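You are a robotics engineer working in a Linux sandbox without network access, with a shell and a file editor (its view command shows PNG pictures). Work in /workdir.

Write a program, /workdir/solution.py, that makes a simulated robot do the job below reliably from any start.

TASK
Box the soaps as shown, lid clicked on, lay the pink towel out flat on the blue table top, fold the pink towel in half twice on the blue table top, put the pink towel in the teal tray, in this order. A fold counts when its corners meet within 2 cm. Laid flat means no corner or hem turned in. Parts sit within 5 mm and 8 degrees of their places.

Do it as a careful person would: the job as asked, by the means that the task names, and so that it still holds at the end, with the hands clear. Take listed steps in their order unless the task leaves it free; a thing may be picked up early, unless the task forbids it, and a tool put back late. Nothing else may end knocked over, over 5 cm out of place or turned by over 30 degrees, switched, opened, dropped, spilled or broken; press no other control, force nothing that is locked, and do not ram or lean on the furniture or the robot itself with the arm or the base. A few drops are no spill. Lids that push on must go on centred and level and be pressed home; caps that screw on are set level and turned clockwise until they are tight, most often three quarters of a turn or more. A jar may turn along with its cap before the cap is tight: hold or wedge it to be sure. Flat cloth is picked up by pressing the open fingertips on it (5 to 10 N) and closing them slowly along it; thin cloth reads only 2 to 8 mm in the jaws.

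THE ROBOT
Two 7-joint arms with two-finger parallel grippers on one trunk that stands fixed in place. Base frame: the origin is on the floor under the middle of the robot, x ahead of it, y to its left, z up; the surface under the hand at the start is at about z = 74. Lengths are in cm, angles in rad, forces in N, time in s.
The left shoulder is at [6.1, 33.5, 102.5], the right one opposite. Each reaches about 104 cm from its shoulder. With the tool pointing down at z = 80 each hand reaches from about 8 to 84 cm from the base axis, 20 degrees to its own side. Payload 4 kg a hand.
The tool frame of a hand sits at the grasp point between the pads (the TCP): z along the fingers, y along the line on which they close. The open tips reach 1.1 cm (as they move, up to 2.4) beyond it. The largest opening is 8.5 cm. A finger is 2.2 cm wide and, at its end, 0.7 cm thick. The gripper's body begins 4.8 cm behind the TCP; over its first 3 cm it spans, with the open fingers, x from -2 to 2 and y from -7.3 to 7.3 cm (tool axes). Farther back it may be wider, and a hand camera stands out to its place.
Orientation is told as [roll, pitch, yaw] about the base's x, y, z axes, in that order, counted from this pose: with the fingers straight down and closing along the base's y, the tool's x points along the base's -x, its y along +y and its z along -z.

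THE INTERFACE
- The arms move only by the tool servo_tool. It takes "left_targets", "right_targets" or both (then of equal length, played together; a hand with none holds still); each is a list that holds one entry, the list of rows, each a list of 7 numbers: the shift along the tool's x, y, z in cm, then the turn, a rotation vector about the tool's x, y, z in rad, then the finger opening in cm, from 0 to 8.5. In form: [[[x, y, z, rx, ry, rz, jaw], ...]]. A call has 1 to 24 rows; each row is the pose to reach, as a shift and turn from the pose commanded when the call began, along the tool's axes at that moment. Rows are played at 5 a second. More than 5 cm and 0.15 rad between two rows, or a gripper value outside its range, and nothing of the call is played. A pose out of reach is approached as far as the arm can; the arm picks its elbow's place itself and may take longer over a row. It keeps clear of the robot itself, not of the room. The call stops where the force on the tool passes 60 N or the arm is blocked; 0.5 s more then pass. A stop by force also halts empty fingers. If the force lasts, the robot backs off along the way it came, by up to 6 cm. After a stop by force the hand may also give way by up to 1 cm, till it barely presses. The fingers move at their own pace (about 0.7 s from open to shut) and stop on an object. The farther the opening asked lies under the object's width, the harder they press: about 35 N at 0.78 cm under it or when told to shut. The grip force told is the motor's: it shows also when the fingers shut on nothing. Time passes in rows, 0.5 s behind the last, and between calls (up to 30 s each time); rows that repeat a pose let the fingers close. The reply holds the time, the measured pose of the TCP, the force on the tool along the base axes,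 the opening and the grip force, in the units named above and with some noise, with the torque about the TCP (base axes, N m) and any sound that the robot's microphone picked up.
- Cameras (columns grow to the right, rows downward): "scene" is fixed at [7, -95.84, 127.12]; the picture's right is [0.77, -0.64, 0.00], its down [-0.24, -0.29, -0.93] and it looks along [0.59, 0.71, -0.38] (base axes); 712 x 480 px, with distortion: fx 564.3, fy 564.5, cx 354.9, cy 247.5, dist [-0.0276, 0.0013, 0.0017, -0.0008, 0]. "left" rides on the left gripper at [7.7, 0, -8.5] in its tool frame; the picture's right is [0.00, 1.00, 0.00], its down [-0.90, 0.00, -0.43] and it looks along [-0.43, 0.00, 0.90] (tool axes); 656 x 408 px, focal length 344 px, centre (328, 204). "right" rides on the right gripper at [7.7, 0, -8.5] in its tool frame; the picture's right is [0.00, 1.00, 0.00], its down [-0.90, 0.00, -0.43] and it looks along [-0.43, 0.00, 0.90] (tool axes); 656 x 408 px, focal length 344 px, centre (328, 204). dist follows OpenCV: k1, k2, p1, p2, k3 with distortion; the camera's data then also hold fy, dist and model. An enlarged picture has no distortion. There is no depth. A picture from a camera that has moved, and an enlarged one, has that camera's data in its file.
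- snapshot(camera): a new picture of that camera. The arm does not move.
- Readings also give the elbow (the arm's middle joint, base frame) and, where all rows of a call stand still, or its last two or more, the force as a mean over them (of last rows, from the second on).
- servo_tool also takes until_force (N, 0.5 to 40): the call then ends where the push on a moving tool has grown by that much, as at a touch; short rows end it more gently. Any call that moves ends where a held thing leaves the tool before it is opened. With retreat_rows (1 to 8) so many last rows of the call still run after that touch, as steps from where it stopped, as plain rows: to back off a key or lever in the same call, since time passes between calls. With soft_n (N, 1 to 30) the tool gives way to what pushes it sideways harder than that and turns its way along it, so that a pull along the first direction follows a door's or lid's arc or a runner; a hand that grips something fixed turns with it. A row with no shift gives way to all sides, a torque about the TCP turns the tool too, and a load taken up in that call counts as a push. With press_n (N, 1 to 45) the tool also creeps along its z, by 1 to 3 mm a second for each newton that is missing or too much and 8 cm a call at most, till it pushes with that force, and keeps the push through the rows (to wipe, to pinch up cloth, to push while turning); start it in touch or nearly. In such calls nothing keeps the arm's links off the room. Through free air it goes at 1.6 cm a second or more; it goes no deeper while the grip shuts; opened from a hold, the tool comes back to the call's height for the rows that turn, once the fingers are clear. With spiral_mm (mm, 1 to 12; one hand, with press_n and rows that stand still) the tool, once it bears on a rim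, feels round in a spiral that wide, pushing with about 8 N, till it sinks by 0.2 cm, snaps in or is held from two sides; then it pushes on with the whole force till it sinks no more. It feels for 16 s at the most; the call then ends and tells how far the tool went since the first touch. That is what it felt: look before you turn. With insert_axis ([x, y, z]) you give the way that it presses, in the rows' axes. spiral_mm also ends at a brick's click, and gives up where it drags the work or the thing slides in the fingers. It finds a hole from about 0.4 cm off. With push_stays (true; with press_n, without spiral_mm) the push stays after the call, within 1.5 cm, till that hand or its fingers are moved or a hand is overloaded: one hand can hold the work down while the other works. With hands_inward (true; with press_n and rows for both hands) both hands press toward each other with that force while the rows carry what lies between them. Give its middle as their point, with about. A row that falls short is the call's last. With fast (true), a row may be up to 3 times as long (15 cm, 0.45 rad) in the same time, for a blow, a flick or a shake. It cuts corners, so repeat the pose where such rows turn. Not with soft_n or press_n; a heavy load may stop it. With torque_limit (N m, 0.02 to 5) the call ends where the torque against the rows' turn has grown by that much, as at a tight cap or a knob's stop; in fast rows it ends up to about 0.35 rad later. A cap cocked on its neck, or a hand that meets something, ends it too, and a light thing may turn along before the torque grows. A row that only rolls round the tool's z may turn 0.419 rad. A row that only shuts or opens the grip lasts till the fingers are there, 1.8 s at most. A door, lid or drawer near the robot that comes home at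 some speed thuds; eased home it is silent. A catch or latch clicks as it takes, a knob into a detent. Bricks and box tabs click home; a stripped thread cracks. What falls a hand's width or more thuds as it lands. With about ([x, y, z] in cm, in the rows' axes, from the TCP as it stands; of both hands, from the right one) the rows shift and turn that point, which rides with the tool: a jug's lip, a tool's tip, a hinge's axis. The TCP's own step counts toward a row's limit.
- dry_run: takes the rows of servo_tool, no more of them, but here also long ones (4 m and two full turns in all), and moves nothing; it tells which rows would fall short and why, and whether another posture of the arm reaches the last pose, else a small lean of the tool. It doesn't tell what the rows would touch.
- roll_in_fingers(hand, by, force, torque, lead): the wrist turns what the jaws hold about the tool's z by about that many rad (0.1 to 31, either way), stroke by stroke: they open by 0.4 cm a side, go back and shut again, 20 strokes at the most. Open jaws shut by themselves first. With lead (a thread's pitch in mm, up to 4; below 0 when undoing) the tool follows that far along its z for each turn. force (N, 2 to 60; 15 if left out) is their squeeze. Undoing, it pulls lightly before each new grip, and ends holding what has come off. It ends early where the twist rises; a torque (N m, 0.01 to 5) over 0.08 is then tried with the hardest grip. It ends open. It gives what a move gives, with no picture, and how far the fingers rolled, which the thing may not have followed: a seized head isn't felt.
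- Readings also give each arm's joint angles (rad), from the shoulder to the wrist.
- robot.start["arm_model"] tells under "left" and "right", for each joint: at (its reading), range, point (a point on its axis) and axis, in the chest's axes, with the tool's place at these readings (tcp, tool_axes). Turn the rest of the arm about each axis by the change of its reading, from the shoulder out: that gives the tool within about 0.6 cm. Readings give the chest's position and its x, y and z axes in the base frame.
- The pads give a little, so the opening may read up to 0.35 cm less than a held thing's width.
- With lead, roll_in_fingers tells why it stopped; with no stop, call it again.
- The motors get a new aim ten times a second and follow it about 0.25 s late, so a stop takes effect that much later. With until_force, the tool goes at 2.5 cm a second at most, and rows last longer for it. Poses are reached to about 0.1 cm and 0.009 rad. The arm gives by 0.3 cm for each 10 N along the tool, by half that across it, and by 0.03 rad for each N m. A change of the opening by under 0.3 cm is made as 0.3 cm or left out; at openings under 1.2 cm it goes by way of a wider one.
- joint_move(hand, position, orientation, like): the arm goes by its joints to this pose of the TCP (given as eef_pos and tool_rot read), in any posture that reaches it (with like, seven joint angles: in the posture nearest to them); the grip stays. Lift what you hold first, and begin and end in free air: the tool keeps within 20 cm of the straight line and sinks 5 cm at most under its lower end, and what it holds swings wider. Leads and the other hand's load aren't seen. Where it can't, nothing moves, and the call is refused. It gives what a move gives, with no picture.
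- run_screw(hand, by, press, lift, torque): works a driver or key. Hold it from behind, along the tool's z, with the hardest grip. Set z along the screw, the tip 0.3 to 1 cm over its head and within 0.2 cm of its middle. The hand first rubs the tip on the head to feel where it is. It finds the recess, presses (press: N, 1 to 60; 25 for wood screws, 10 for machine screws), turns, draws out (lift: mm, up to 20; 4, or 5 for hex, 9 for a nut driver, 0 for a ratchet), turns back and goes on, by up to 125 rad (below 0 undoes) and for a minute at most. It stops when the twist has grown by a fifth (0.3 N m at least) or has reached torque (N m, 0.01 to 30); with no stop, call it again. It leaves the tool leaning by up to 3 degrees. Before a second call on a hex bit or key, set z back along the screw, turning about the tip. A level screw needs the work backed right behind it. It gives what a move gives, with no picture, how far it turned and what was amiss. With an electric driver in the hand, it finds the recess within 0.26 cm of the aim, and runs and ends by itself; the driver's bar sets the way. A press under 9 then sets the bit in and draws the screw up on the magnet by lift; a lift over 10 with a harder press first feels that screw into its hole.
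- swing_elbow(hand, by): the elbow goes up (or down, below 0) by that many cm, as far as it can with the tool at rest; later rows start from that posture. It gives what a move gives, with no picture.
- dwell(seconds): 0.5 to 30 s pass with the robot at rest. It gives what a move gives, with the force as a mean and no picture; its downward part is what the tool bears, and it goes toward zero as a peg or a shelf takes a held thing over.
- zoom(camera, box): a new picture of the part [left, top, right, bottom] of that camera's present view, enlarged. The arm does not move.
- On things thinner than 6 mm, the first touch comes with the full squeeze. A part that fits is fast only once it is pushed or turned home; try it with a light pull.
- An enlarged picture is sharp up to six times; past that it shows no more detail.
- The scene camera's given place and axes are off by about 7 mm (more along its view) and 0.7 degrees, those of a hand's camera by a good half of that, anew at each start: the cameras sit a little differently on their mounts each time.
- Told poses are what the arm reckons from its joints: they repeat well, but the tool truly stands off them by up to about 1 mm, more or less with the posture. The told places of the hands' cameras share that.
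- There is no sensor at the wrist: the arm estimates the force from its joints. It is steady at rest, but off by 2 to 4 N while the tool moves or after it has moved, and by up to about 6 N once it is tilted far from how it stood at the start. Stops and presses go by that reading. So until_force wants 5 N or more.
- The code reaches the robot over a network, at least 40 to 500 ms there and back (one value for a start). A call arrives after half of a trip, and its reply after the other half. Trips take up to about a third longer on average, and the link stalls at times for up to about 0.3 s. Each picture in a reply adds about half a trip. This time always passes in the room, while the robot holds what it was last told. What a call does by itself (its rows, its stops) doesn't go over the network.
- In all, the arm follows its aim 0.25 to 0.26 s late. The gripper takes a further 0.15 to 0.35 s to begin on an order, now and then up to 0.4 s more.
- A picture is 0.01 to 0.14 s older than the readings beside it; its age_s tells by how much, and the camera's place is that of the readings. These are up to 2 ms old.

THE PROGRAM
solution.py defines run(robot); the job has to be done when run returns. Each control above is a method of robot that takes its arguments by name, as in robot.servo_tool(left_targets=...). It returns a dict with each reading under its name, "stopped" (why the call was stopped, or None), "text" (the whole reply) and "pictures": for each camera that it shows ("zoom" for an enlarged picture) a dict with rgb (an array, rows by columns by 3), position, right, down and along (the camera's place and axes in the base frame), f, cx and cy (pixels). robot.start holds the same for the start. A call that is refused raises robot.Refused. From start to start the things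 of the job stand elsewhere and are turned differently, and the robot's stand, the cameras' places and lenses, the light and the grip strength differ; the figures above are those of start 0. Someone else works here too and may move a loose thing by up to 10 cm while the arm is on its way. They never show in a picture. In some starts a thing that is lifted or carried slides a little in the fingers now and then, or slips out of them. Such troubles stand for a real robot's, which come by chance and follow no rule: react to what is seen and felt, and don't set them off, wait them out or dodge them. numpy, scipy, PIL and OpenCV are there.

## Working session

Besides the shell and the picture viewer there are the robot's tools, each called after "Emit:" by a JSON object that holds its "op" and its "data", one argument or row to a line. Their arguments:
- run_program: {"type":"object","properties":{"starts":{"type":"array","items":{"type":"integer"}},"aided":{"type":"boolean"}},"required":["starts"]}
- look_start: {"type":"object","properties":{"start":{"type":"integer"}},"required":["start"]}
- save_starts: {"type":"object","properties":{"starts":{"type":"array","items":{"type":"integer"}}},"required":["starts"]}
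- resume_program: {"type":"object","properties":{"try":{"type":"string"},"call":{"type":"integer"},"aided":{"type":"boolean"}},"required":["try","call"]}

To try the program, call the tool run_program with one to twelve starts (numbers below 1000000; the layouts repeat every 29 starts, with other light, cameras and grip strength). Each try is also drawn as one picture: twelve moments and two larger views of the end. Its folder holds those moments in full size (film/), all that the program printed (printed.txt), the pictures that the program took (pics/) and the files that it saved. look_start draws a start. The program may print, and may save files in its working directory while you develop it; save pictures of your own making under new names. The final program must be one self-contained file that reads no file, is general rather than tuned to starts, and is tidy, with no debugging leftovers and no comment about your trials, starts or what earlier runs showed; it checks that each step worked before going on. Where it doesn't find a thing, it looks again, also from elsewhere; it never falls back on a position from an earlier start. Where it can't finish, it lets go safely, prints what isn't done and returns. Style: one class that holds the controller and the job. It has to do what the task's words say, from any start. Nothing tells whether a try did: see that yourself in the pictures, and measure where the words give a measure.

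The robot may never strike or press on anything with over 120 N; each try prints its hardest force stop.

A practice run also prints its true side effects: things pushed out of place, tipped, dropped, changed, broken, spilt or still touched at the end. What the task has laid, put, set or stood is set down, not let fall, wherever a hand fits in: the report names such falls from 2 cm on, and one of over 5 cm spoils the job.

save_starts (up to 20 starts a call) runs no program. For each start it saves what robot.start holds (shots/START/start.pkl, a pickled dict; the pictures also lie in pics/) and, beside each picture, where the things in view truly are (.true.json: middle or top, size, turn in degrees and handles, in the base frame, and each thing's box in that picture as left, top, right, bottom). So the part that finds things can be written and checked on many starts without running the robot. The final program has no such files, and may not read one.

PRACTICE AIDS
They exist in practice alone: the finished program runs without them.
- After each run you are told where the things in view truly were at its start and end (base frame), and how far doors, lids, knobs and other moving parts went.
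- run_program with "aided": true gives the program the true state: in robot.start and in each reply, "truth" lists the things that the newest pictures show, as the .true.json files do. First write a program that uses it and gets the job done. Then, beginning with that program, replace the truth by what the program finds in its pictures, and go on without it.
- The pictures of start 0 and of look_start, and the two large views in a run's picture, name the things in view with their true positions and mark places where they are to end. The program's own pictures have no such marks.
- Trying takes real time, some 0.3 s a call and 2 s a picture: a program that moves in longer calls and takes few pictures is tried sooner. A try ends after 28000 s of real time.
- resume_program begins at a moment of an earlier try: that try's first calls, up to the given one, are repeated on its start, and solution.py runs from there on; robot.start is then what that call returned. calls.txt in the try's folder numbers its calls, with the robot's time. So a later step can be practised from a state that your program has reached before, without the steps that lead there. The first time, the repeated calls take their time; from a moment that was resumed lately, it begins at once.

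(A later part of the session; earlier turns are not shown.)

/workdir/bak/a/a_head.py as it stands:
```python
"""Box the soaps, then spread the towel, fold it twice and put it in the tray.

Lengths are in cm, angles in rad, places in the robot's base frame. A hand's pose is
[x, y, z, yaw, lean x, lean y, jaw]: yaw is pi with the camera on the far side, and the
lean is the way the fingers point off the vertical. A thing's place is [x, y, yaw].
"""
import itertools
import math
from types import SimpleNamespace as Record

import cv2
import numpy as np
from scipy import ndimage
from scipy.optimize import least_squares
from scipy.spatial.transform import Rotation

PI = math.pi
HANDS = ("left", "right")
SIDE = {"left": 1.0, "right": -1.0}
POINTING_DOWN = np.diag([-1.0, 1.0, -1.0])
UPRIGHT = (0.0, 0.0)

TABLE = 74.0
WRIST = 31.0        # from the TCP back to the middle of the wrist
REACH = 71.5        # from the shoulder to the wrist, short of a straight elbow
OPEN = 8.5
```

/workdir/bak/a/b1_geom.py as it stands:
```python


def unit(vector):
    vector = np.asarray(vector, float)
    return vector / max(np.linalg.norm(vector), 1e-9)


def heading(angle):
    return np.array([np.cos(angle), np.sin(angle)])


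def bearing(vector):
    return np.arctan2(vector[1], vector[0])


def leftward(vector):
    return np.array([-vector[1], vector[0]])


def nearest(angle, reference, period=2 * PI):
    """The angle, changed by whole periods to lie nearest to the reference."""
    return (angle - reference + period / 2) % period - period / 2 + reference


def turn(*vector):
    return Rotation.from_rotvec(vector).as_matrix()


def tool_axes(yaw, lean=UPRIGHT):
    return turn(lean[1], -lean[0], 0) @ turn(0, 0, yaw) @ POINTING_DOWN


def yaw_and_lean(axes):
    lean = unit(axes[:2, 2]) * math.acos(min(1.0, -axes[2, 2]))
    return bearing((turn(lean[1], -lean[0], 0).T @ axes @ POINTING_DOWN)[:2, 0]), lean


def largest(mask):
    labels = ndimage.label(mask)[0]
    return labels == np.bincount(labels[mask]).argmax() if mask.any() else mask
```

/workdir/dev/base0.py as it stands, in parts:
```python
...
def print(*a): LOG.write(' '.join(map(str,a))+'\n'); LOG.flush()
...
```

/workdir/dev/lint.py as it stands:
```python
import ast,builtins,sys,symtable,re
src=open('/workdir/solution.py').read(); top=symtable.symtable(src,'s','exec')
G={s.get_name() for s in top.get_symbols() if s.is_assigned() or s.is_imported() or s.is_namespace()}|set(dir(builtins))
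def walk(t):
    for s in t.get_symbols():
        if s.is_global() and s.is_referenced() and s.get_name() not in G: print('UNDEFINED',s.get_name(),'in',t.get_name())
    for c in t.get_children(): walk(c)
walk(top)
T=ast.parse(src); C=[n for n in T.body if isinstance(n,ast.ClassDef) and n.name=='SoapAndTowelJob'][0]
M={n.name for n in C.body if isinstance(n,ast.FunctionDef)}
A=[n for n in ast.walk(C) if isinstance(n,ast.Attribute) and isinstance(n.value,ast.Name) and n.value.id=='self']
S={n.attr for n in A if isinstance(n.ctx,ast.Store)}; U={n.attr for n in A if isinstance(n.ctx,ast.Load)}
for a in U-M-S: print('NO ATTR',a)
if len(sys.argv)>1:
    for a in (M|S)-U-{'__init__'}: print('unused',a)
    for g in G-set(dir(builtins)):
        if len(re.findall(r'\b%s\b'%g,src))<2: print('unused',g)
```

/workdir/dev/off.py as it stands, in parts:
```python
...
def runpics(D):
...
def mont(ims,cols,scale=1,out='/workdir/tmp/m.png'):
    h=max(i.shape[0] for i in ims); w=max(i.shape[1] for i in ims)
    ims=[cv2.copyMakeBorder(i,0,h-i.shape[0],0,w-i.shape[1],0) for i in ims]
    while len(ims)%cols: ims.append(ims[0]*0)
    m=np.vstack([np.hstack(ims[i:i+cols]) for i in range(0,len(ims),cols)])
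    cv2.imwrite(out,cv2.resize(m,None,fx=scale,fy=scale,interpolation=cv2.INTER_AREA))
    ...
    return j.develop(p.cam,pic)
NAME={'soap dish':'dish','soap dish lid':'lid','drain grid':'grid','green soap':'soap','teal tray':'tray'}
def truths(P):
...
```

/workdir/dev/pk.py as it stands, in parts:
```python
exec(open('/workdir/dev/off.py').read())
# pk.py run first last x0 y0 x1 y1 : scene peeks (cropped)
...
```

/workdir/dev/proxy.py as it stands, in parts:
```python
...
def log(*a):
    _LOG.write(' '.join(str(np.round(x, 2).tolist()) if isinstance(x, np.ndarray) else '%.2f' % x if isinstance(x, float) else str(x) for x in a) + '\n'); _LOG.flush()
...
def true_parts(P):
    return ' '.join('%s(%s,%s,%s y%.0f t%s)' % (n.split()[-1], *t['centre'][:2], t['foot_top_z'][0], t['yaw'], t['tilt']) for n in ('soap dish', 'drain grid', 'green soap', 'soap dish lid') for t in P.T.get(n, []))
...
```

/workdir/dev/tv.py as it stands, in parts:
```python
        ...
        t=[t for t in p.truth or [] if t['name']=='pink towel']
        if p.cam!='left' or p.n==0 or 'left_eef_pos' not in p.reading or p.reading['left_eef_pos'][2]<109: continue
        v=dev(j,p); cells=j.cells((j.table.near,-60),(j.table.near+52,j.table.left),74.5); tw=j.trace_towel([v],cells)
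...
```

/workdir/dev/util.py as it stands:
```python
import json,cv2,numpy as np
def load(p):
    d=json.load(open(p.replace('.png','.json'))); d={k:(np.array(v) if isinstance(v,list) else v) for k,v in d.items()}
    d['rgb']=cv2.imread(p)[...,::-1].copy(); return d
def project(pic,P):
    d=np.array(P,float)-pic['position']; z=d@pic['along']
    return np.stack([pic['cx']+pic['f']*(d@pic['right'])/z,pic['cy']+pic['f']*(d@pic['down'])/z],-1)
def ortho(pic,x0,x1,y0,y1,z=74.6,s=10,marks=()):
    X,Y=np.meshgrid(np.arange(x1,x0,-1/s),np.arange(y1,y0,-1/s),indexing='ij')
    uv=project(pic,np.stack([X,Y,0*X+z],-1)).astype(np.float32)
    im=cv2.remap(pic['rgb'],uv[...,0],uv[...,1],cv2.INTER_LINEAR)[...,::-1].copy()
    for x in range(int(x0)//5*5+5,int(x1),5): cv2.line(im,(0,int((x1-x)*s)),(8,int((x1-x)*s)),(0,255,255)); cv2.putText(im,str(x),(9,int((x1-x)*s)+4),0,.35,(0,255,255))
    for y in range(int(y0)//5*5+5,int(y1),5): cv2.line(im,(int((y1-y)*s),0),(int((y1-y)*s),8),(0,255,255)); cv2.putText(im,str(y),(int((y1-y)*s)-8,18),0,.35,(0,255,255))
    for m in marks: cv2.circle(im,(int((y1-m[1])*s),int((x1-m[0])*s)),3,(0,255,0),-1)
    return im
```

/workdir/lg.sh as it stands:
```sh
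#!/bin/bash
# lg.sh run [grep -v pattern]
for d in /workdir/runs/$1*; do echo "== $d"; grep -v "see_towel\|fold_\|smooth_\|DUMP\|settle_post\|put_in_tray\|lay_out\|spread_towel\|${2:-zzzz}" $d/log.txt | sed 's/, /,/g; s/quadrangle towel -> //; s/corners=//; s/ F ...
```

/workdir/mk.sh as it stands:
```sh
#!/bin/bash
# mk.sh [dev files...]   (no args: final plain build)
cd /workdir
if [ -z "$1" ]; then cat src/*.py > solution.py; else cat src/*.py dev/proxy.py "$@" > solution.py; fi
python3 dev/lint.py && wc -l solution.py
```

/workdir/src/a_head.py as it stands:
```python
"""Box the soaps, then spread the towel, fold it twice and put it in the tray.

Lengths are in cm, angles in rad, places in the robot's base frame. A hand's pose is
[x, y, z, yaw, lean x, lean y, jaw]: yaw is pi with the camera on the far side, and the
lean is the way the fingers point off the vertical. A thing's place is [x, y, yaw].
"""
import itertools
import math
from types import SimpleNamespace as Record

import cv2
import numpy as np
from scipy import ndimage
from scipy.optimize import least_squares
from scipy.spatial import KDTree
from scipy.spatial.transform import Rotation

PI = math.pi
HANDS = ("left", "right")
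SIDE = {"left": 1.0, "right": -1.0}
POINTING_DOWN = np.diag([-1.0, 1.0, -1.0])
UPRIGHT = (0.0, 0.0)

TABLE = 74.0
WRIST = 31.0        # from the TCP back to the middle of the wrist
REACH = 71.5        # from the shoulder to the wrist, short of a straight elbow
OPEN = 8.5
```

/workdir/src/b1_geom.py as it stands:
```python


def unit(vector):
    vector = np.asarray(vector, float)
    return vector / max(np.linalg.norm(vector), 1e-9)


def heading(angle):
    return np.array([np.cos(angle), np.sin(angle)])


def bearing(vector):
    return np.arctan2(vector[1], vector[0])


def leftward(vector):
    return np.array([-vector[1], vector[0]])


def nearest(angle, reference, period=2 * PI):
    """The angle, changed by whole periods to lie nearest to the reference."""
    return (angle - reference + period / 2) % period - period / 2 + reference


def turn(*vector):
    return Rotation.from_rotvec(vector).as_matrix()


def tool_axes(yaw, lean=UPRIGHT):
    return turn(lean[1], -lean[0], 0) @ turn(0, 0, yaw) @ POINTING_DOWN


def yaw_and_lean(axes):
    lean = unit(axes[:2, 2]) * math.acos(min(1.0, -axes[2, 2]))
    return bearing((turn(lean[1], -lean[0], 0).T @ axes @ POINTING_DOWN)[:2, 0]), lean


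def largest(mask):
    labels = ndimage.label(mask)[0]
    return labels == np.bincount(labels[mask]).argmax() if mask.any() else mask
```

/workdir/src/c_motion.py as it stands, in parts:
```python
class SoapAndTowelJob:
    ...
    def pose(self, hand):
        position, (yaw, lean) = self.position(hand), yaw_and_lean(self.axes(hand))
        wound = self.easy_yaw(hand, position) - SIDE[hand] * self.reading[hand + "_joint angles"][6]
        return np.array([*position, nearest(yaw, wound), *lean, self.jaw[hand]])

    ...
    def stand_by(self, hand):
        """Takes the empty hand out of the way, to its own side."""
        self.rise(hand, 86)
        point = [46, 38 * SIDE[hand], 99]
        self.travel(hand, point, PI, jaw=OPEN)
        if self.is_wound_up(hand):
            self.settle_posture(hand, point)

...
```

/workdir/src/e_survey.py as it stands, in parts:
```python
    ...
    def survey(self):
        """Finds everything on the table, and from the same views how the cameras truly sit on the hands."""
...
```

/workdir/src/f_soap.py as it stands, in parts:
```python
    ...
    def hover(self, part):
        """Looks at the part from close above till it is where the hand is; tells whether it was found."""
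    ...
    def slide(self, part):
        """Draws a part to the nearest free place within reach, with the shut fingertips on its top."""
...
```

View /workdir/start0/pics/000_scene.png

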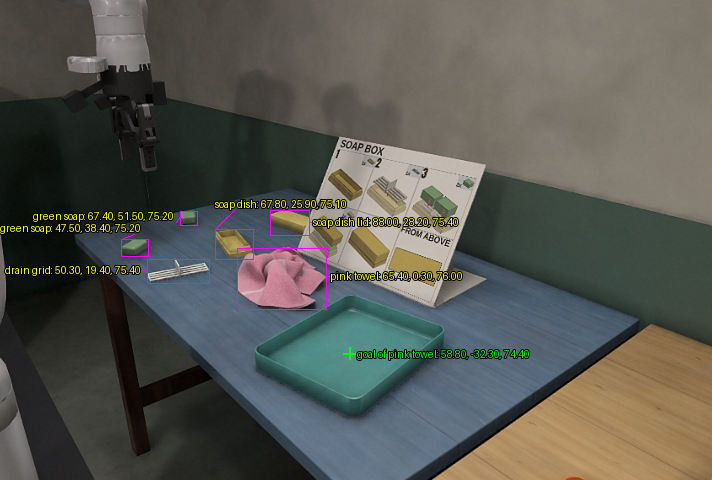

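```bash
cd /workdir && ls bak/a; cat bak/a/i_*.py 2>/dev/null || cat bak/a/src/i_*.py; for d in runs/033_*; do grep "END\|DUMP" $d/log.txt | tr '\n' ';'; echo; done; grep -h "QUARTER\|HALF" runs/03[123]*/log.txt | cut -c1-200
```

```text
a_head.py
b1_geom.py
b2_shapes.py
c_motion.py
d_vision.py
e_survey.py
f_soap.py
g_towel_eye.py
h_towel.py
i_fold.py

    # ------------------------------------------------------------------ folding

    @staticmethod
    def hem_bite(point, inward, yaw, depth, lean):
        """A bite on a hem: the inner finger stays at this depth while the outer one scoops the hem up against it."""
        anchor, jaw = point + depth * inward, depth + 2.2
        open_, shut = (anchor - inward * (tip_length(gap) * math.sin(lean) + gap / 2 * math.cos(lean)) for gap in (jaw, 0.5))
        return Record(open=open_, shut=shut, jaw=jaw, lean=inward * lean, inward=inward,
                      yaw=nearest(bearing(inward) + PI / 2, yaw, PI))

    def fold_over(self, bites, goals, rise, landing, v):
        """Carries the pinched hem over in an arc, lets it go there and strokes it out flat."""
        arcs = {hand: [dict(at=[*bite.shut + (goals[hand] - bite.shut) * share, landing + rise * math.sin(PI * share)],
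                            lean=bite.lean * (1 - share)) for share in np.linspace(0, 1, 9)[1:]]
                for hand, bite in bites.items()}
        V['peek']('pinched')
        if self.lead(arcs, pace=2):
            V['peek']('over')
            self.move({hand: [dict(jaw=v['open'])] for hand in bites}, rows=4, rest=2)
            V['peek']('open')
            self.move({hand: [dict(by=[0, 0, v['up']]), dict(by=[*v['sweep'] * bite.inward, v['up2']])] for hand, bite in bites.items()}, pace=1.5)
        self.release(bites)

    def fold_forward(self, corners):
        """Lays the far hem on the near one."""
        along, v = unit(corners[1] - corners[0]), V['f1']
        bites, goals = {}, {}
        for hand, far, near in zip(HANDS, corners[[3, 2]], corners[:2]):
            inward = unit(near - far)
            aside = 1.6 * SIDE[hand] * leftward(inward)
            bites[hand] = self.hem_bite(far + aside, inward, -SIDE[hand] * PI / 2, v['d'], v['lean'])
            goals[hand] = near + aside - v['d'] * inward + V['shear'] * along
        held = self.pinch(bites, v['f'], TABLE + 4.5)
        if held:
            self.fold_over(bites, goals, 9, TABLE + 3.7, v)
        self.stand_by("right")
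        return held

    def fold_sideways(self, corners):
        """Lays the left end on the right one."""
        start, end, v = corners[[0, 3]].mean(axis=0), corners[1:3].mean(axis=0), V['f2']
        inward = unit(end - start)
        bites = {"left": self.hem_bite(start, inward, PI, v['d'], v['lean'])}
        if self.pinch(bites, v['f'], TABLE + 5.2):
            self.fold_over(bites, {"left": end - (v['d'] + v['short']) * inward}, 12, TABLE + 4.8, v)
            return True
DUMP boxed call 82;DUMP flat call 150;DUMP half call 163;DUMP quarter call 190;END 21:55:58 452.50 639.59;
DUMP boxed call 118;DUMP flat call 187;DUMP half call 200;DUMP quarter call 227;END 21:59:43 626.30 864.39;
DUMP boxed call 110;DUMP flat call 177;DUMP half call 190;DUMP quarter call 217;END 21:57:41 515.80 742.04;
DUMP boxed call 81;DUMP flat call 175;DUMP half call 188;DUMP quarter call 215;DUMP edge call 246;END 21:58:07 502.70 768.16;
QUARTER maxgap 4.27 rel [[0.6,3.7],[0.0,0.0],[1.8,-0.4],[1.8,2.2]]
QUARTER maxgap 16.91 rel [[-13.7,-6.4],[0.0,0.0],[-11.5,-12.4],[-11.9,-9.0]]
QUARTER maxgap 16.91 rel [[-13.7,-6.4],[0.0,0.0],[-11.5,-12.4],[-11.9,-9.0]]
QUARTER maxgap 4.12 rel [[0.1,3.4],[0.0,0.0],[1.1,-0.6],[0.8,1.9]]
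QUARTER maxgap 12.93 rel [[0.0,0.0],[4.7,-10.9],[5.9,-11.5],[7.8,-8.1]]
QUARTER maxgap 12.93 rel [[0.0,0.0],[4.7,-10.9],[5.9,-11.5],[7.8,-8.1]]
QUARTER maxgap 2.66 rel [[1.9,0.1],[2.5,-0.9],[0.0,0.0],[2.4,0.2]]
QUARTER maxgap 5.82 rel [[-0.2,-1.1],[0.0,0.0],[-5.0,2.2],[-0.5,-1.2]]
QUARTER maxgap 6.33 rel [[5.8,1.8],[4.2,-2.8],[0.0,0.0],[6.1,-1.7]]
QUARTER maxgap 6.33 rel [[5.8,1.8],[4.2,-2.8],[0.0,0.0],[6.1,-1.7]]
QUARTER maxgap 3.20 rel [[1.3,2.5],[0.0,0.0],[0.2,-0.5],[1.5,1.3]]
QUARTER maxgap 8.25 rel [[-4.9,-3.5],[0.0,0.0],[-5.2,-6.4],[-4.5,-3.8]]
QUARTER maxgap 8.25 rel [[-4.9,-3.5],[0.0,0.0],[-5.2,-6.4],[-4.5,-3.8]]
HALF left [-0.7, -0.8] right [-0.4, -1.0]
QUARTER maxgap 3.30 rel [[1.2,-1.9],[0.0,0.0],[-0.4,-0.9],[-0.1,-3.3]] [[1.2, -1.9], [0.0, 0.0], [-0.4, -0.9], [-0.1, -3.3]]
HALF left [-0.2, -1.5] right [0.2, -1.2]
QUARTER maxgap 16.16 rel [[0.0,0.0],[4.8,-13.1],[5.0,-14.2],[5.2,-15.3]] [[-4.8, 13.1], [0.0, 0.0], [0.2, -1.1], [0.4, -2.2]]
HALF left [-0.5, -1.1] right [0.1, -1.4]
QUARTER maxgap 2.09 rel [[-0.3,-0.7],[0.0,0.0],[0.0,-1.2],[-0.6,-2.0]] [[-0.3, -0.7], [0.0, 0.0], [0.0, -1.2], [-0.6, -2.0]]
HALF left [-0.3, -0.6] right [-0.6, -0.7]
QUARTER maxgap 2.77 rel [[-0.6,-2.7],[-0.6,-0.5],[0.0,0.0],[-0.3,-0.5]] [[-0.3, -0.5], [0.0, 0.0], [-0.6, -0.5], [-0.6, -2.7]]
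```

```bash
cd /workdir && W=230 ./lg.sh 031_start0 | head -50; cat dev/ik.py | head -40
```

```text
== /workdir/runs/031_start0
#36 94s install grid [0,0,0.40] -> None 
#51 121s install soap [3.30,0,0.90] -> None 
#70 159s install soap [-3.30,0,0.90] -> None 
 #81 185s slide lid(73.19,43.01,74.00 y97.6 t0 m1.00 v1.00) -> None 
 #93 209s look_round  -> None 
 #108 248s slide lid(70.87,42.14,75.65 y89.3 t34 m0.86 v1.00) -> None 
   ! #122 {'stopped': 'stopped in row 3 (left hand): the held thing left the tool; the commanded pose is now the measured one','stopped in row 3 (left hand)': 'the held thing left the tool; the commanded pose is now the measured o
 #130 296s look_round  -> None 
   ! #150 {'the left tool went since the first touch': '[-0.31,-0.56,0.0]'}
   ! #157 {'the left tool went since the first touch': '[-0.23,-0.58,0.0]'}
   ! #164 {'the left tool went since the first touch': '[0.46,-0.26,0.0]'}
   ! #171 {'the left tool went since the first touch': '[0.47,-0.28,0.0]'}
 #183 466s look_round  -> None 
 #187 477s look_round  -> None 
 #191 488s look_round  -> None 
 #195 500s look_round  -> None 
Traceback (most recent call last):
  File "solution.py",line 1382,in run
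    STAGES(j,P,stage)
    ~~~~~~^^^^^^^^^^^
  File "solution.py",line 1389,in STAGES
    j.survey(); j.stand_by('right'); j.box_soaps(); j.make_room(); dump(j,P,'boxed')
                                     ~~~~~~~~~~~^^
  File "solution.py",line 875,in box_soaps
    self.install(name,seat)
    ~~~~~~~~~~~~^^^^^^^^^^^^
  File "solution.py",line 1344,in g
    try: r = f(*a,**k)
             ~^^^^^^^^^
  File "solution.py",line 894,in install
    raise RuntimeError(f"the {name} does not sit in its place")
RuntimeError: the lid does not sit in its place

END 20:19:05 499.50 707.53
import pickle, numpy as np, math
from scipy.spatial.transform import Rotation as R
from scipy.optimize import least_squares
exec(open('/workdir/src/a_head.py').read()); exec(open('/workdir/src/b1_geom.py').read())
S=pickle.load(open('/workdir/shots/2/start.pkl','rb')); AM=S['arm_model']; CH=np.array(S['chest position'])
def fk(hand,q):
    m=AM[hand]; M=np.eye(4); pts=[]
    for k in range(7):
        p=np.array(m['point'][k]); a=np.array(m['axis'][k]); pts.append(M[:3,:3]@p+M[:3,3]+CH)
        T=np.eye(4); T[:3,:3]=R.from_rotvec(a*(q[k]-m['at'][k])).as_matrix(); T[:3,3]=p-T[:3,:3]@p; M=M@T
    return M[:3,:3]@np.array(m['tcp'])+M[:3,3]+CH, M[:3,:3]@np.array(m['tool_axes']).T, pts
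def ik(hand,p,A,q0,w=0.02):
    lo,hi=np.array(AM[hand]['range']).T
    def f(q):
        a,B,_=fk(hand,q); return np.r_[a-p,30*R.from_matrix(B@A.T).as_rotvec(),w*(q-q0)]
    r=least_squares(f,np.clip(q0,lo+.06,hi-.06),bounds=(lo+.05,hi-.05)); return r.x,np.linalg.norm(r.fun[:6])
if __name__=='__main__':
    print(np.round(fk('right',S['right_joint angles'])[1],2),S['right_tool_rot'],np.round(fk('right',S['right_joint angles'])[2],1))
    for near in (29,39):
      for az,lean in ((70,1.3),(80,1.3),(60,1.3),(70,1.0),(55,1.0)):
        for flip in (1,-1):
            a=math.radians(az); q=np.array([0.67,0.3,0,1.7,0,1.1,0.]); yaw=a+flip*PI/2
            q[6]=nearest(yaw,PI+.5)-PI-.5
            for s in np.linspace(0,1,12):
                p=np.array([44,-22,100])*(1-s)+s*np.array([near-2,-17,75.3]); q,e=ik('right',p,tool_axes(yaw,heading(a)*lean*s),q,0.3)
            q,e=ik('right',p,tool_axes(yaw,heading(a)*lean),q); P=fk('right',q)
            print(near,az,lean,flip,np.round(q,2),'err %.1f'%e,'elbow',np.round(P[2][3]),'wrist',np.round(P[2][5]),'cam',np.round(P[1][:,0],1))
```

```bash
cd /workdir && cat dev/s_fold.py | head -60; ls runs/031_start0/pics | wc -l; grep -n "fold_over\|def fold" -A14 runs/030_start2/solution.py | sed -n 1,70p
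```

```text
V=dict(shear=0.9,short=5.85)
def STAGES(j,P,stage):
    V['peek']=lambda tag: peek(j,P,tag)
    if stage is None:
        j.survey(); j.stand_by('right'); j.box_soaps(); j.make_room(); dump(j,P,'boxed')
    if stage in (None,'boxed'):
        j.corners=j.spread_towel(); dump(j,P,'flat')
    j.fold_forward(j.corners)
    c=j.quadrangle(j.see_towel(75.1)).corners; dump(j,P,'half')
    j.fold_sideways(c)
    c=j.quadrangle(j.see_towel(75.6)).corners; log(rel(P)); dump(j,P,'quarter')
    j.put_in_tray(c)
    j.overlook('right',j.tray.frame[:2,3],104); log(true_towel(P),rel(P)); print(rel(P))
126
1220:    def fold_over(self, bites, goals, rise, landing, stroke):
1221-        """Carries the pinched hem over in an arc, lets it go there and strokes it out flat."""
1222-        angles = np.linspace(0, PI, 7)[1:]
1223-        arcs = {hand: [dict(at=[*bite.shut + (goals[hand] - bite.shut) * (1 - math.cos(angle)) / 2,
1224-                                landing + rise * math.sin(angle)], lean=UPRIGHT) for angle in angles]
1225-                for hand, bite in bites.items()}
1226-        if self.lead(arcs, pace=2):
1227-            self.move({hand: [dict(jaw=3.5)] for hand in bites}, rows=4)
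1228-            self.move({hand: [dict(by=[0, 0, stroke]), dict(by=[*7 * bite.inward, 0])] for hand, bite in bites.items()}, pace=1.5)
1229-        self.release(bites)
1230-
1231:    def fold_forward(self, corners):
1232-        """Lays the far hem on the near one."""
1233-        along = unit(corners[1] - corners[0])
1234-        bites, goals = {}, {}
1235-        for hand, far, near in zip(HANDS, corners[[3, 2]], corners[:2]):
1236-            inward = unit(near - far)
1237-            aside = 1.5 * SIDE[hand] * leftward(inward)
1238-            bites[hand] = self.hem_bite(far + aside, inward, -SIDE[hand] * PI / 2, 5.5, 4.5)
1239-            goals[hand] = near + aside - 4.5 * inward + V['shear'] * along
1240-        if self.pinch(bites, 5.5, 8, TABLE + 4):
1241:            self.fold_over(bites, goals, 9, TABLE + 3.6, 0.6)
1242-        self.stand_by("right")
1243-
1244:    def fold_sideways(self, corners):
1245-        """Lays the left end on the right one."""
1246-        start, end = corners[[0, 3]].mean(axis=0), corners[1:3].mean(axis=0)
1247-        inward = unit(end - start)
1248-        bites = {"left": self.hem_bite(start, inward, PI, 6, 4.5, 0.05)}
1249-        if self.pinch(bites, 6, 8, TABLE + 4.6):
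1250:            self.fold_over(bites, {"left": end - V['short'] * inward}, 12, TABLE + 4.6, 0.8)
1251-
1252-    def put_in_tray(self, corners):
1253-        """Takes the folded towel by its open end, so that the corners stay together, and draws it into the tray."""
1254-        start, end = corners[1:3].mean(axis=0), corners[[0, 3]].mean(axis=0)
1255-        bites = {"right": self.hem_bite(start, unit(end - start), PI, 6, 3.5, 0.3)}
1256-        self.stand_by("left")
1257-        if not self.pinch(bites, 6, 10, TABLE + 5.6):
1258-            return
1259-        self.lead({"right": [dict(by=[*3 * bites["right"].inward, 8]), dict(by=[*4 * bites["right"].inward, 13], lean=UPRIGHT)]}, pace=2)
1260-        for _ in range(3):
1261-            middle, yaw = self.tray.frame[:2, 3], nearest(yaw_of(self.tray.frame), PI, PI)
1262-            way = leftward(heading(yaw))
1263-            self.lead({"right": [dict(at=[*middle - 9 * way, 99], yaw=yaw)]}, pace=2.5, rest=3)
1264-            view = self.look("right")
```

View /workdir/runs/031_start0/film.png

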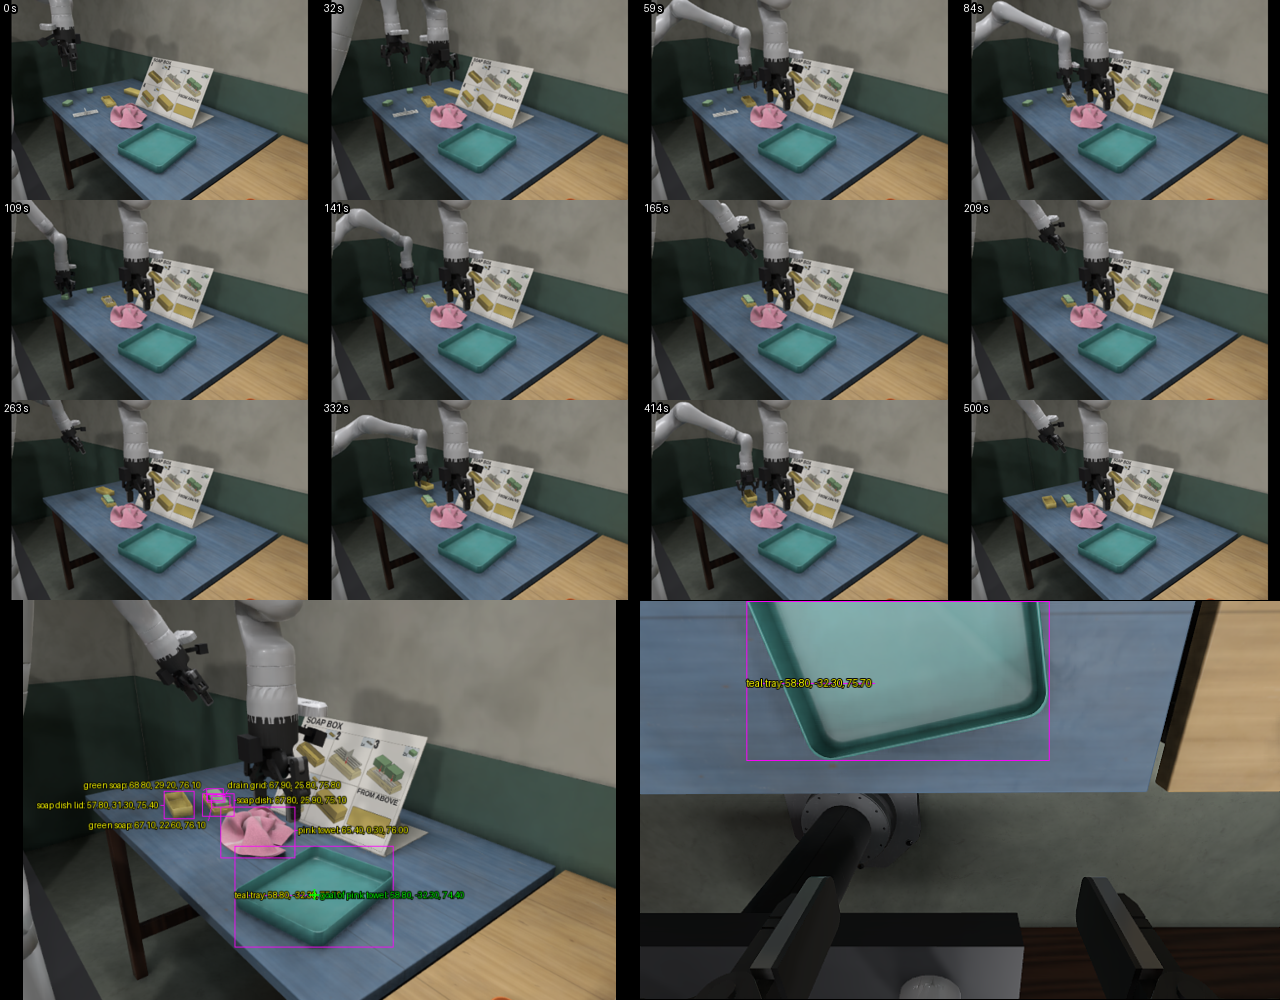

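```bash
cd /workdir && cat > tmp/a.py <<'E'
exec(open('/workdir/dev/off.py').read())
P=[p for p in runpics('/workdir/runs/031_start0') if 69<=p.n<=131 and p.cam=='left']
ims=[]
for p in P:
    t=[t for t in p.truth or [] if t['name']=='soap dish lid']
    s=(t[0]['centre'],t[0]['yaw'],t[0]['tilt']) if t else None
    print(p.n,np.round(p.reading['left_eef_pos'],1),s)
    im=cv2.imread(p.f); cv2.putText(im,str(p.n),(5,35),0,1,(255,255,255),2); ims.append(im)
mont(ims[:20],5,0.42)
E
python3 tmp/a.py; sed -n 72,84p runs/031_start0/calls.txt | cut -c1-200
```

```text
70 [67.8 26.  83.5] ([88.0, 28.2, 75.4], -82.0, 0)
73 [ 59.6   3.9 107. ] ([88.0, 28.2, 75.4], -82.0, 0)
75 [ 65.2  28.2 107. ] ([88.0, 28.2, 75.4], -82.0, 0)
84 [ 59.6   4.  106.9] ([88.3, 25.8, 76.9], -88.0, 90)
86 [73.1 42.9 83.3] ([88.3, 25.8, 76.9], -88.0, 90)
89 [ 62.1  43.  104. ] ([88.3, 25.8, 76.9], -88.0, 90)
91 [ 42.  28. 104.] ([88.3, 25.8, 76.9], -88.0, 90)
93 [ 63.8  21.8 107. ] ([88.3, 25.8, 76.9], -88.0, 90)
95 [ 59.6   4.1 107. ] ([88.3, 25.8, 76.9], -88.0, 90)
97 [67.8 25.8 83.4] ([88.3, 25.8, 76.9], -88.0, 90)
100 [ 59.8   4.  107. ] ([88.3, 25.8, 76.9], -88.0, 90)
102 [ 65.4  25.3 106.9] ([88.3, 25.8, 76.9], -88.0, 90)
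110 [ 59.7   4.1 107.1] ([74.3, 42.7, 75.4], -86.0, 180)
112 [71.5 42.1 83.4] ([74.3, 42.7, 75.4], -86.0, 180)
115 [ 60.4  42.2 104.1] ([74.3, 42.7, 75.4], -86.0, 180)
117 [74.1 42.7 83.5] ([74.3, 42.7, 75.4], -86.0, 180)
121 [74.2 42.8 77.4] ([74.2, 42.7, 75.4], -86.0, 180)
123 [74.2 42.8 81.4] ([74.1, 42.7, 75.4], -86.0, 180)
128 [ 42.2  28.  104. ] ([74.1, 42.7, 75.4], -86.0, 180)
130 [ 63.6  22.  106.9] ([74.1, 42.7, 75.4], -86.0, 180)
72 165.0 s servo_tool
73 165.5 s snapshot
74 168.3 s servo_tool
75 168.7 s snapshot
76 172.8 s servo_tool
77 174.1 s servo_tool
78 176.5 s servo_tool
79 182.3 s servo_tool
80 183.9 s servo_tool
81 185.3 s servo_tool
82 186.7 s servo_tool
83 190.0 s servo_tool
84 190.5 s snapshot
```

View /workdir/tmp/m.png

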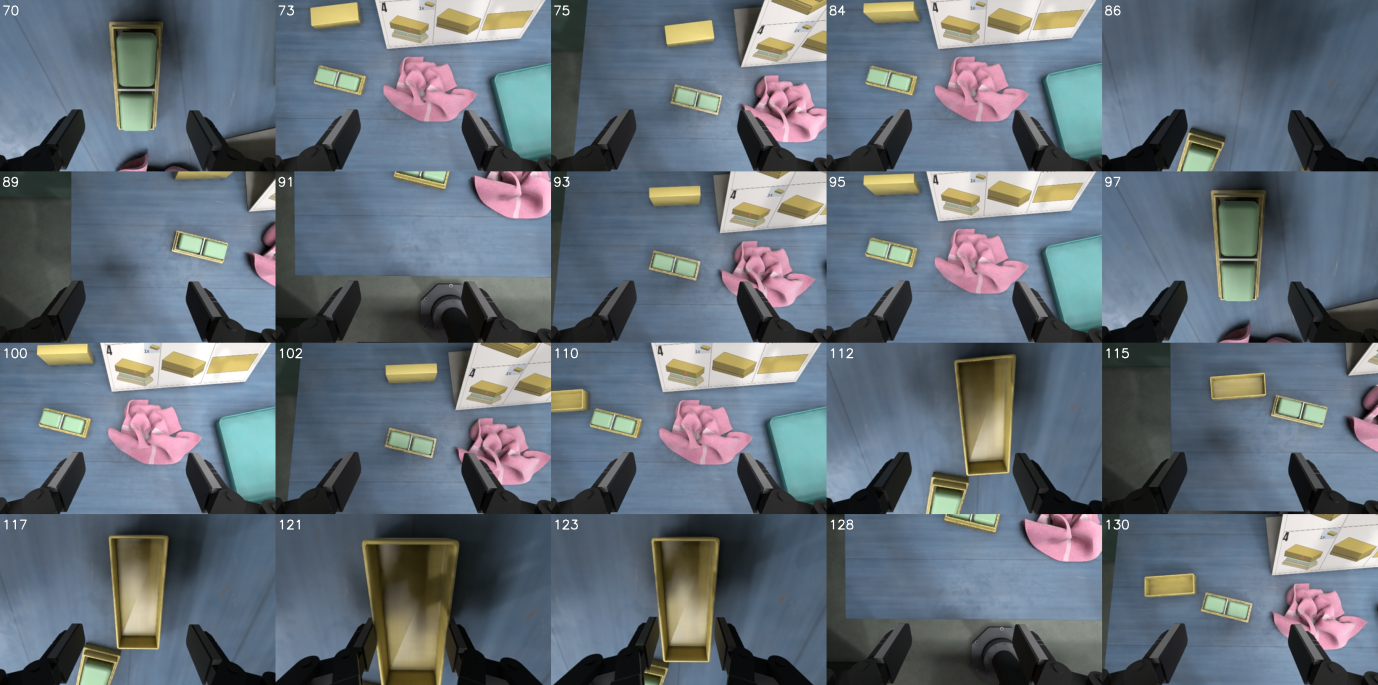

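```bash
cd /workdir && grep -l "slide " runs/*/log.txt | while read f; do echo $f; grep -A1 "slide " $f | cut -c1-150|head -6; done; cat dev/off.py | head -50; ls shots
```

```text
runs/019_start0/log.txt
  #81 180s slide lid(73.13,42.85,74.00 y97.7 t0 m1.00 v1.00) -> None 
  #83 186s refit view lid(72.79,42.92,74.00 y97.5 t0 m0.97 v1.00) -> True 
runs/022_start4/log.txt
  #159 276s slide lid(72.96,26.06,74.00 y107.2 t0 m1.00 v1.00) -> None 
  #161 279s refit view lid(73.13,26.07,74.00 y107.3 t0 m0.89 v1.00) -> True 
runs/023_start1/log.txt
  #71 138s slide lid(74.11,36.94,74.00 y165.1 t0 m1.00 v1.00) -> None 
  #73 141s refit view lid(74.57,36.80,74.00 y165.1 t0 m1.00 v1.00) -> True 
runs/023_start2/log.txt
  #78 169s slide soap(73.53,23.67,74.00 y15.5 t0 m1.00 v1.00) -> None 
  #80 171s refit view soap(73.75,23.70,74.00 y15.4 t0 m0.99 v1.00) -> True 
runs/023_start4/log.txt
  #56 111s slide soap(40.79,9.60,74.00 y125.4 t0 m1.00 v1.00) -> None 
  #58 112s refit view soap(40.88,9.47,74.00 y125.3 t0 m1.00 v1.00) -> True 
--
  #79 148s slide lid(72.94,26.12,74.00 y107.4 t0 m1.00 v1.00) -> None 
  #81 151s refit view lid(73.14,26.14,74.00 y107.3 t0 m0.87 v1.00) -> True 
runs/031_start0/log.txt
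 #81 185s slide lid(73.19,43.01,74.00 y97.6 t0 m1.00 v1.00) -> None 
 #93 209s look_round  -> None 
 #108 248s slide lid(70.87,42.14,75.65 y89.3 t34 m0.86 v1.00) -> None 
   ! #122 {'stopped': 'stopped in row 3 (left hand): the held thing left the tool; the commanded pose is now the measured one', 'stopped in row 3 (lef
runs/031_start5/log.txt
 #128 262s slide lid(73.62,22.56,74.00 y102.3 t0 m1.00 v1.00) -> None 
   ! #144 {'heard': 'snap'}
runs/031_start7/log.txt
 #85 183s slide lid(74.16,32.60,74.00 y117.2 t0 m1.00 v1.00) -> None 
   ! #100 {'heard': 'snap'}
runs/033_start10/log.txt
    raise RuntimeError("the folded towel does not slide to the table's edge")
RuntimeError: the folded towel does not slide to the table's edge

runs/033_start8/log.txt
 #90 163s slide lid(74.14,29.03,74.00 y171.2 t0 m1.00 v1.00) -> None 
   ! #107 {'the left tool went since the first touch': '[-0.72, 0.43, -0.53]'}
--
    raise RuntimeError("the folded towel does not slide to the table's edge")
RuntimeError: the folded towel does not slide to the table's edge

import sys,glob,time,pickle,types,os,json; sys.path.insert(0,'/workdir/dev')
import os as _o; _o.path.exists("/workdir/tmp/m.png") and _o.remove("/workdir/tmp/m.png")
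from util import load
_F=[f for f in sorted(glob.glob('/workdir/src/*.py'))]
exec(''.join(open(f).read() for f in _F))
def job():
    return SoapAndTowelJob(types.SimpleNamespace(start={'chest position':[0,0,102.48]}))
def runpics(D):
    S=pickle.load(open(D+'/shots.pkl','rb')); F=sorted(glob.glob(D+'/pics/*.png')); out=[]
    k=0
    for s in S:
        for c in sorted(s['cams']):
            f=F[k]; k+=1
            assert c in f,(c,f)
            out.append(Record(f=f,cam=c,truth=s['truth'],reading=s['reading'],n=s['n']))
    return out
COL={'pink':(180,100,255),'blue':(160,80,30),'teal':(200,200,0),'green':(0,200,0),'yellow':(0,220,255),'white':(255,255,255)}
def labels(v):
    im=np.zeros(v.rgb.shape,np.uint8)
    for c,m in v.masks.items(): im[m]=COL[c]
    im[v.hidden]=im[v.hidden]//2+np.array([0,0,80],np.uint8); return im
def bgr(v): return np.clip(v.rgb[...,::-1]*100,0,255).astype(np.uint8).copy()
def mont(ims,cols,scale=1,out='/workdir/tmp/m.png'):
    h=max(i.shape[0] for i in ims); w=max(i.shape[1] for i in ims)
    ims=[cv2.copyMakeBorder(i,0,h-i.shape[0],0,w-i.shape[1],0) for i in ims]
    while len(ims)%cols: ims.append(ims[0]*0)
    m=np.vstack([np.hstack(ims[i:i+cols]) for i in range(0,len(ims),cols)])
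    cv2.imwrite(out,cv2.resize(m,None,fx=scale,fy=scale,interpolation=cv2.INTER_AREA))
def dev(j,p):
    j.reading.update(p.reading); pic=load(p.f)
    if p.cam+'_eef_pos' not in p.reading:
        A=np.array([pic[k] for k in('right','down','along')]).T@np.array([[0,1,0],[-.904,0,-.427],[-.427,0,.904]])
        j.reading.update({p.cam+'_eef_pos':pic['position']-A@[7.7,0,-8.5],p.cam+'_tool_rot':Rotation.from_matrix(A@POINTING_DOWN).as_euler('xyz'),p.cam+'_gripper_width':8.5})
    return j.develop(p.cam,pic)
NAME={'soap dish':'dish','soap dish lid':'lid','drain grid':'grid','green soap':'soap','teal tray':'tray'}
def truths(P):
    T={}
    for p in P:
        for t in p.truth or []:
            if t['name'] in NAME: T[(NAME[t['name']],tuple(t['centre']))]=t
    return [Record(kind=k,frame=lying(c,math.radians(t['yaw'])),true=np.array([c[0],c[1],math.radians(t['yaw'])])) for (k,c),t in T.items()]
def err(t): return np.round([*(t.frame[:2,3]-t.true[:2]),math.degrees(nearest(yaw_of(t.frame)-t.true[2],0,PI))],2).tolist()
def draw(j,v,things,im=None,s=1):
    im=bgr(v) if im is None else im
    im=cv2.resize(im,None,fx=s,fy=s,interpolation=cv2.INTER_CUBIC)
    for t in things:
        for pc in KINDS[t.kind].pieces:
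            h=cv2.convexHull(((j.project(v,carry(t.frame,pc))+.5)*s-.5).astype(np.float32))
            cv2.polylines(im,[np.clip(h*16,-1e5,1e5).astype(np.int32)],True,(0,0,255),1,cv2.LINE_AA,4)
    c,_=cv2.findContours(cv2.resize(v.hidden,None,fx=s,fy=s),0,1); cv2.drawContours(im,c,-1,(0,255,0),1)
0
1
10
11
12
13
14
15
2
3
4
5
6
7
8
9
```

```bash
cd /workdir && cat > dev/s_slide.py <<'E'
V={}
def STAGES(j,P,stage):
    j.survey(); j.stand_by('right')
    lid=[p for p in j.loose if p.kind=='lid'][0]
    j.hover(lid); log(true_parts(P))
    go=j.go
    def g(hand,*w,**o):
        if 'press_n' in o and 'by' in w[0]:
            for k in range(4):
                r=go(hand,dict(by=w[0]['by']/4),**o); P.snapshot(camera='scene'); t=P.T['soap dish lid'][0]
                log('  press',np.round(j.pose(hand),2),j.reading['left_force'],t['centre'],t['tilt'])
            return r
        r=go(hand,*w,**o); log('  go',np.round(j.pose(hand),2),j.reading['left_force']); return r
    j.go=g
    j.slide(lid); j.go=go; j.hover(lid); log(true_parts(P))
E
./mk.sh dev/run_towel.py dev/s_slide.py
```

```text
1502 solution.py
```

Emit:
{"op": "run_program", "data": {
  "starts": [0,29,58,87],
  "aided": true
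}}

```text
start 0: the program ran to its end; ended at 57 s after 20 calls; force stops 0; side effects: none; picture: runs/034_start0/film.png
truly, at the start (base frame, cm): soap dish middle [67.8, 25.9, 75.1], turned -103.0 degrees; drain grid middle [50.3, 19.4, 75.4], turned -13.0 degrees; green soap middle [47.5, 38.4, 75.2], turned 36.0 degrees; green soap middle [67.4, 51.5, 75.2], turned 69.0 degrees; soap dish lid middle [88.0, 28.2, 75.4], turned -82.0 degrees; pink towel middle [65.4, 0.3, 76.0], its own corners [[75.4, 0.8, 74.3], [66.3, -9.4, 74.3], [63.8, -14.6, 76.1], [66.5, 12.7, 75.1]], 32% lying open; blue table top top [74.2, 2.0, 74.0], turned -90.0 degrees; towel tray top [58.8, -32.3, 74.4], turned -78.0 degrees
truly, at the end (base frame, cm): soap dish middle [67.8, 25.9, 75.1], turned -103.0 degrees; drain grid middle [50.3, 19.4, 75.4], turned -13.0 degrees; green soap middle [47.5, 38.4, 75.2], turned 36.0 degrees; green soap middle [67.4, 51.5, 75.2], turned 69.0 degrees; soap dish lid middle [88.0, 28.2, 75.4], turned -82.0 degrees; pink towel middle [65.4, 0.3, 76.0], its own corners [[75.4, 0.8, 74.3], [66.3, -9.4, 74.3], [63.8, -14.6, 76.1], [66.5, 12.7, 75.1]], 32% lying open; blue table top top [74.2, 2.0, 74.0], turned -90.0 degrees; towel tray top [58.8, -32.3, 74.4], turned -78.0 degrees; teal tray middle [58.8, -32.3, 75.7], turned -78.0 degrees
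 1447, in g
    try: r = f(*a, **k)
             ~^^^^^^^^^
  File "solution.py", line 747, in slide
    raise RuntimeError(f"the {part.kind} cannot be got at")
RuntimeError: the lid cannot be got at

start 29: the program ran to its end; ended at 51 s after 20 calls; force stops 0; side effects: none; picture: runs/034_start29/film.png
truly, at the start (base frame, cm): soap dish middle [67.8, 25.9, 75.1], turned -103.0 degrees; drain grid middle [50.3, 19.4, 75.4], turned -13.0 degrees; green soap middle [47.5, 38.4, 75.2], turned 36.0 degrees; green soap middle [67.4, 51.5, 75.2], turned 69.0 degrees; soap dish lid middle [88.0, 28.2, 75.4], turned -82.0 degrees; pink towel middle [65.4, 0.3, 76.0], its own corners [[75.4, 0.8, 74.3], [66.3, -9.4, 74.3], [63.8, -14.6, 76.1], [66.5, 12.7, 75.1]], 32% lying open; blue table top top [74.2, 2.0, 74.0], turned -90.0 degrees; towel tray top [58.8, -32.3, 74.4], turned -78.0 degrees; teal tray middle [58.8, -32.3, 75.7], turned -78.0 degrees; leaflet middle [89.3, -7.9, 87.3], turned -85.0 degrees
truly, at the end (base frame, cm): soap dish middle [67.8, 25.9, 75.1], turned -103.0 degrees; drain grid middle [50.3, 19.4, 75.4], turned -13.0 degrees; green soap middle [47.5, 38.4, 75.2], turned 36.0 degrees; green soap middle [67.4, 51.5, 75.2], turned 69.0 degrees; soap dish lid middle [88.0, 28.2, 75.4], turned -82.0 degrees; pink towel middle [65.4, 0.3, 76.0], its own corners [[75.4, 0.8, 74.3], [66.3, -9.4, 74.3], [63.8, -14.6, 76.1], [66.5, 12.7, 75.1]], 32% lying open; blue table top top [74.2, 2.0, 74.0], turned -90.0 degrees; towel tray top [58.8, -32.3, 74.4], turned -78.0 degrees; teal tray middle [58.8, -32.3, 75.7], turned -78.0 degrees
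 1447, in g
    try: r = f(*a, **k)
             ~^^^^^^^^^
  File "solution.py", line 747, in slide
    raise RuntimeError(f"the {part.kind} cannot be got at")
RuntimeError: the lid cannot be got at

start 58: the program ran to its end; ended at 54 s after 20 calls; force stops 0; side effects: none; picture: runs/034_start58/film.png
truly, at the start (base frame, cm): soap dish middle [67.8, 25.9, 75.1], turned -103.0 degrees; drain grid middle [50.3, 19.4, 75.4], turned -13.0 degrees; green soap middle [47.5, 38.4, 75.2], turned 36.0 degrees; green soap middle [67.4, 51.5, 75.2], turned 69.0 degrees; soap dish lid middle [88.0, 28.2, 75.4], turned -82.0 degrees; pink towel middle [65.4, 0.3, 76.0], its own corners [[75.4, 0.8, 74.3], [66.3, -9.4, 74.3], [63.8, -14.6, 76.1], [66.5, 12.7, 75.1]], 32% lying open; blue table top top [74.2, 2.0, 74.0], turned -90.0 degrees; towel tray top [58.8, -32.3, 74.4], turned -78.0 degrees; teal tray middle [58.8, -32.3, 75.7], turned -78.0 degrees
truly, at the end (base frame, cm): soap dish middle [67.8, 25.9, 75.1], turned -103.0 degrees; drain grid middle [50.3, 19.4, 75.4], turned -13.0 degrees; green soap middle [47.5, 38.4, 75.2], turned 36.0 degrees; green soap middle [67.4, 51.5, 75.2], turned 69.0 degrees; soap dish lid middle [88.0, 28.2, 75.4], turned -82.0 degrees; pink towel middle [65.4, 0.3, 76.0], its own corners [[75.4, 0.8, 74.3], [66.3, -9.4, 74.3], [63.8, -14.6, 76.1], [66.5, 12.7, 75.1]], 32% lying open; blue table top top [74.2, 2.0, 74.0], turned -90.0 degrees; towel tray top [58.8, -32.3, 74.4], turned -78.0 degrees; teal tray middle [58.8, -32.3, 75.7], turned -78.0 degrees
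 1447, in g
    try: r = f(*a, **k)
             ~^^^^^^^^^
  File "solution.py", line 747, in slide
    raise RuntimeError(f"the {part.kind} cannot be got at")
RuntimeError: the lid cannot be got at

start 87: the program ran to its end; ended at 51 s after 20 calls; force stops 0; side effects: none; picture: runs/034_start87/film.png
truly, at the start (base frame, cm): soap dish middle [67.8, 25.9, 75.1], turned -103.0 degrees; drain grid middle [50.3, 19.4, 75.4], turned -13.0 degrees; green soap middle [47.5, 38.4, 75.2], turned 36.0 degrees; green soap middle [67.4, 51.5, 75.2], turned 69.0 degrees; soap dish lid middle [88.0, 28.2, 75.4], turned -82.0 degrees; pink towel middle [65.4, 0.3, 76.0], its own corners [[75.4, 0.8, 74.3], [66.3, -9.4, 74.3], [63.8, -14.6, 76.1], [66.5, 12.7, 75.1]], 32% lying open; blue table top top [74.2, 2.0, 74.0], turned -90.0 degrees; towel tray top [58.8, -32.3, 74.4], turned -78.0 degrees; teal tray middle [58.8, -32.3, 75.7], turned -78.0 degrees; leaflet middle [89.3, -7.9, 87.3], turned -85.0 degrees
truly, at the end (base frame, cm): soap dish middle [67.8, 25.9, 75.1], turned -103.0 degrees; drain grid middle [50.3, 19.4, 75.4], turned -13.0 degrees; green soap middle [47.5, 38.4, 75.2], turned 36.0 degrees; green soap middle [67.4, 51.5, 75.2], turned 69.0 degrees; soap dish lid middle [88.0, 28.2, 75.4], turned -82.0 degrees; pink towel middle [65.4, 0.3, 76.0], its own corners [[75.4, 0.8, 74.3], [66.3, -9.4, 74.3], [63.8, -14.6, 76.1], [66.5, 12.7, 75.1]], 32% lying open; blue table top top [74.2, 2.0, 74.0], turned -90.0 degrees; towel tray top [58.8, -32.3, 74.4], turned -78.0 degrees; teal tray middle [58.8, -32.3, 75.7], turned -78.0 degrees
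 1447, in g
    try: r = f(*a, **k)
             ~^^^^^^^^^
  File "solution.py", line 747, in slide
    raise RuntimeError(f"the {part.kind} cannot be got at")
RuntimeError: the lid cannot be got at
```

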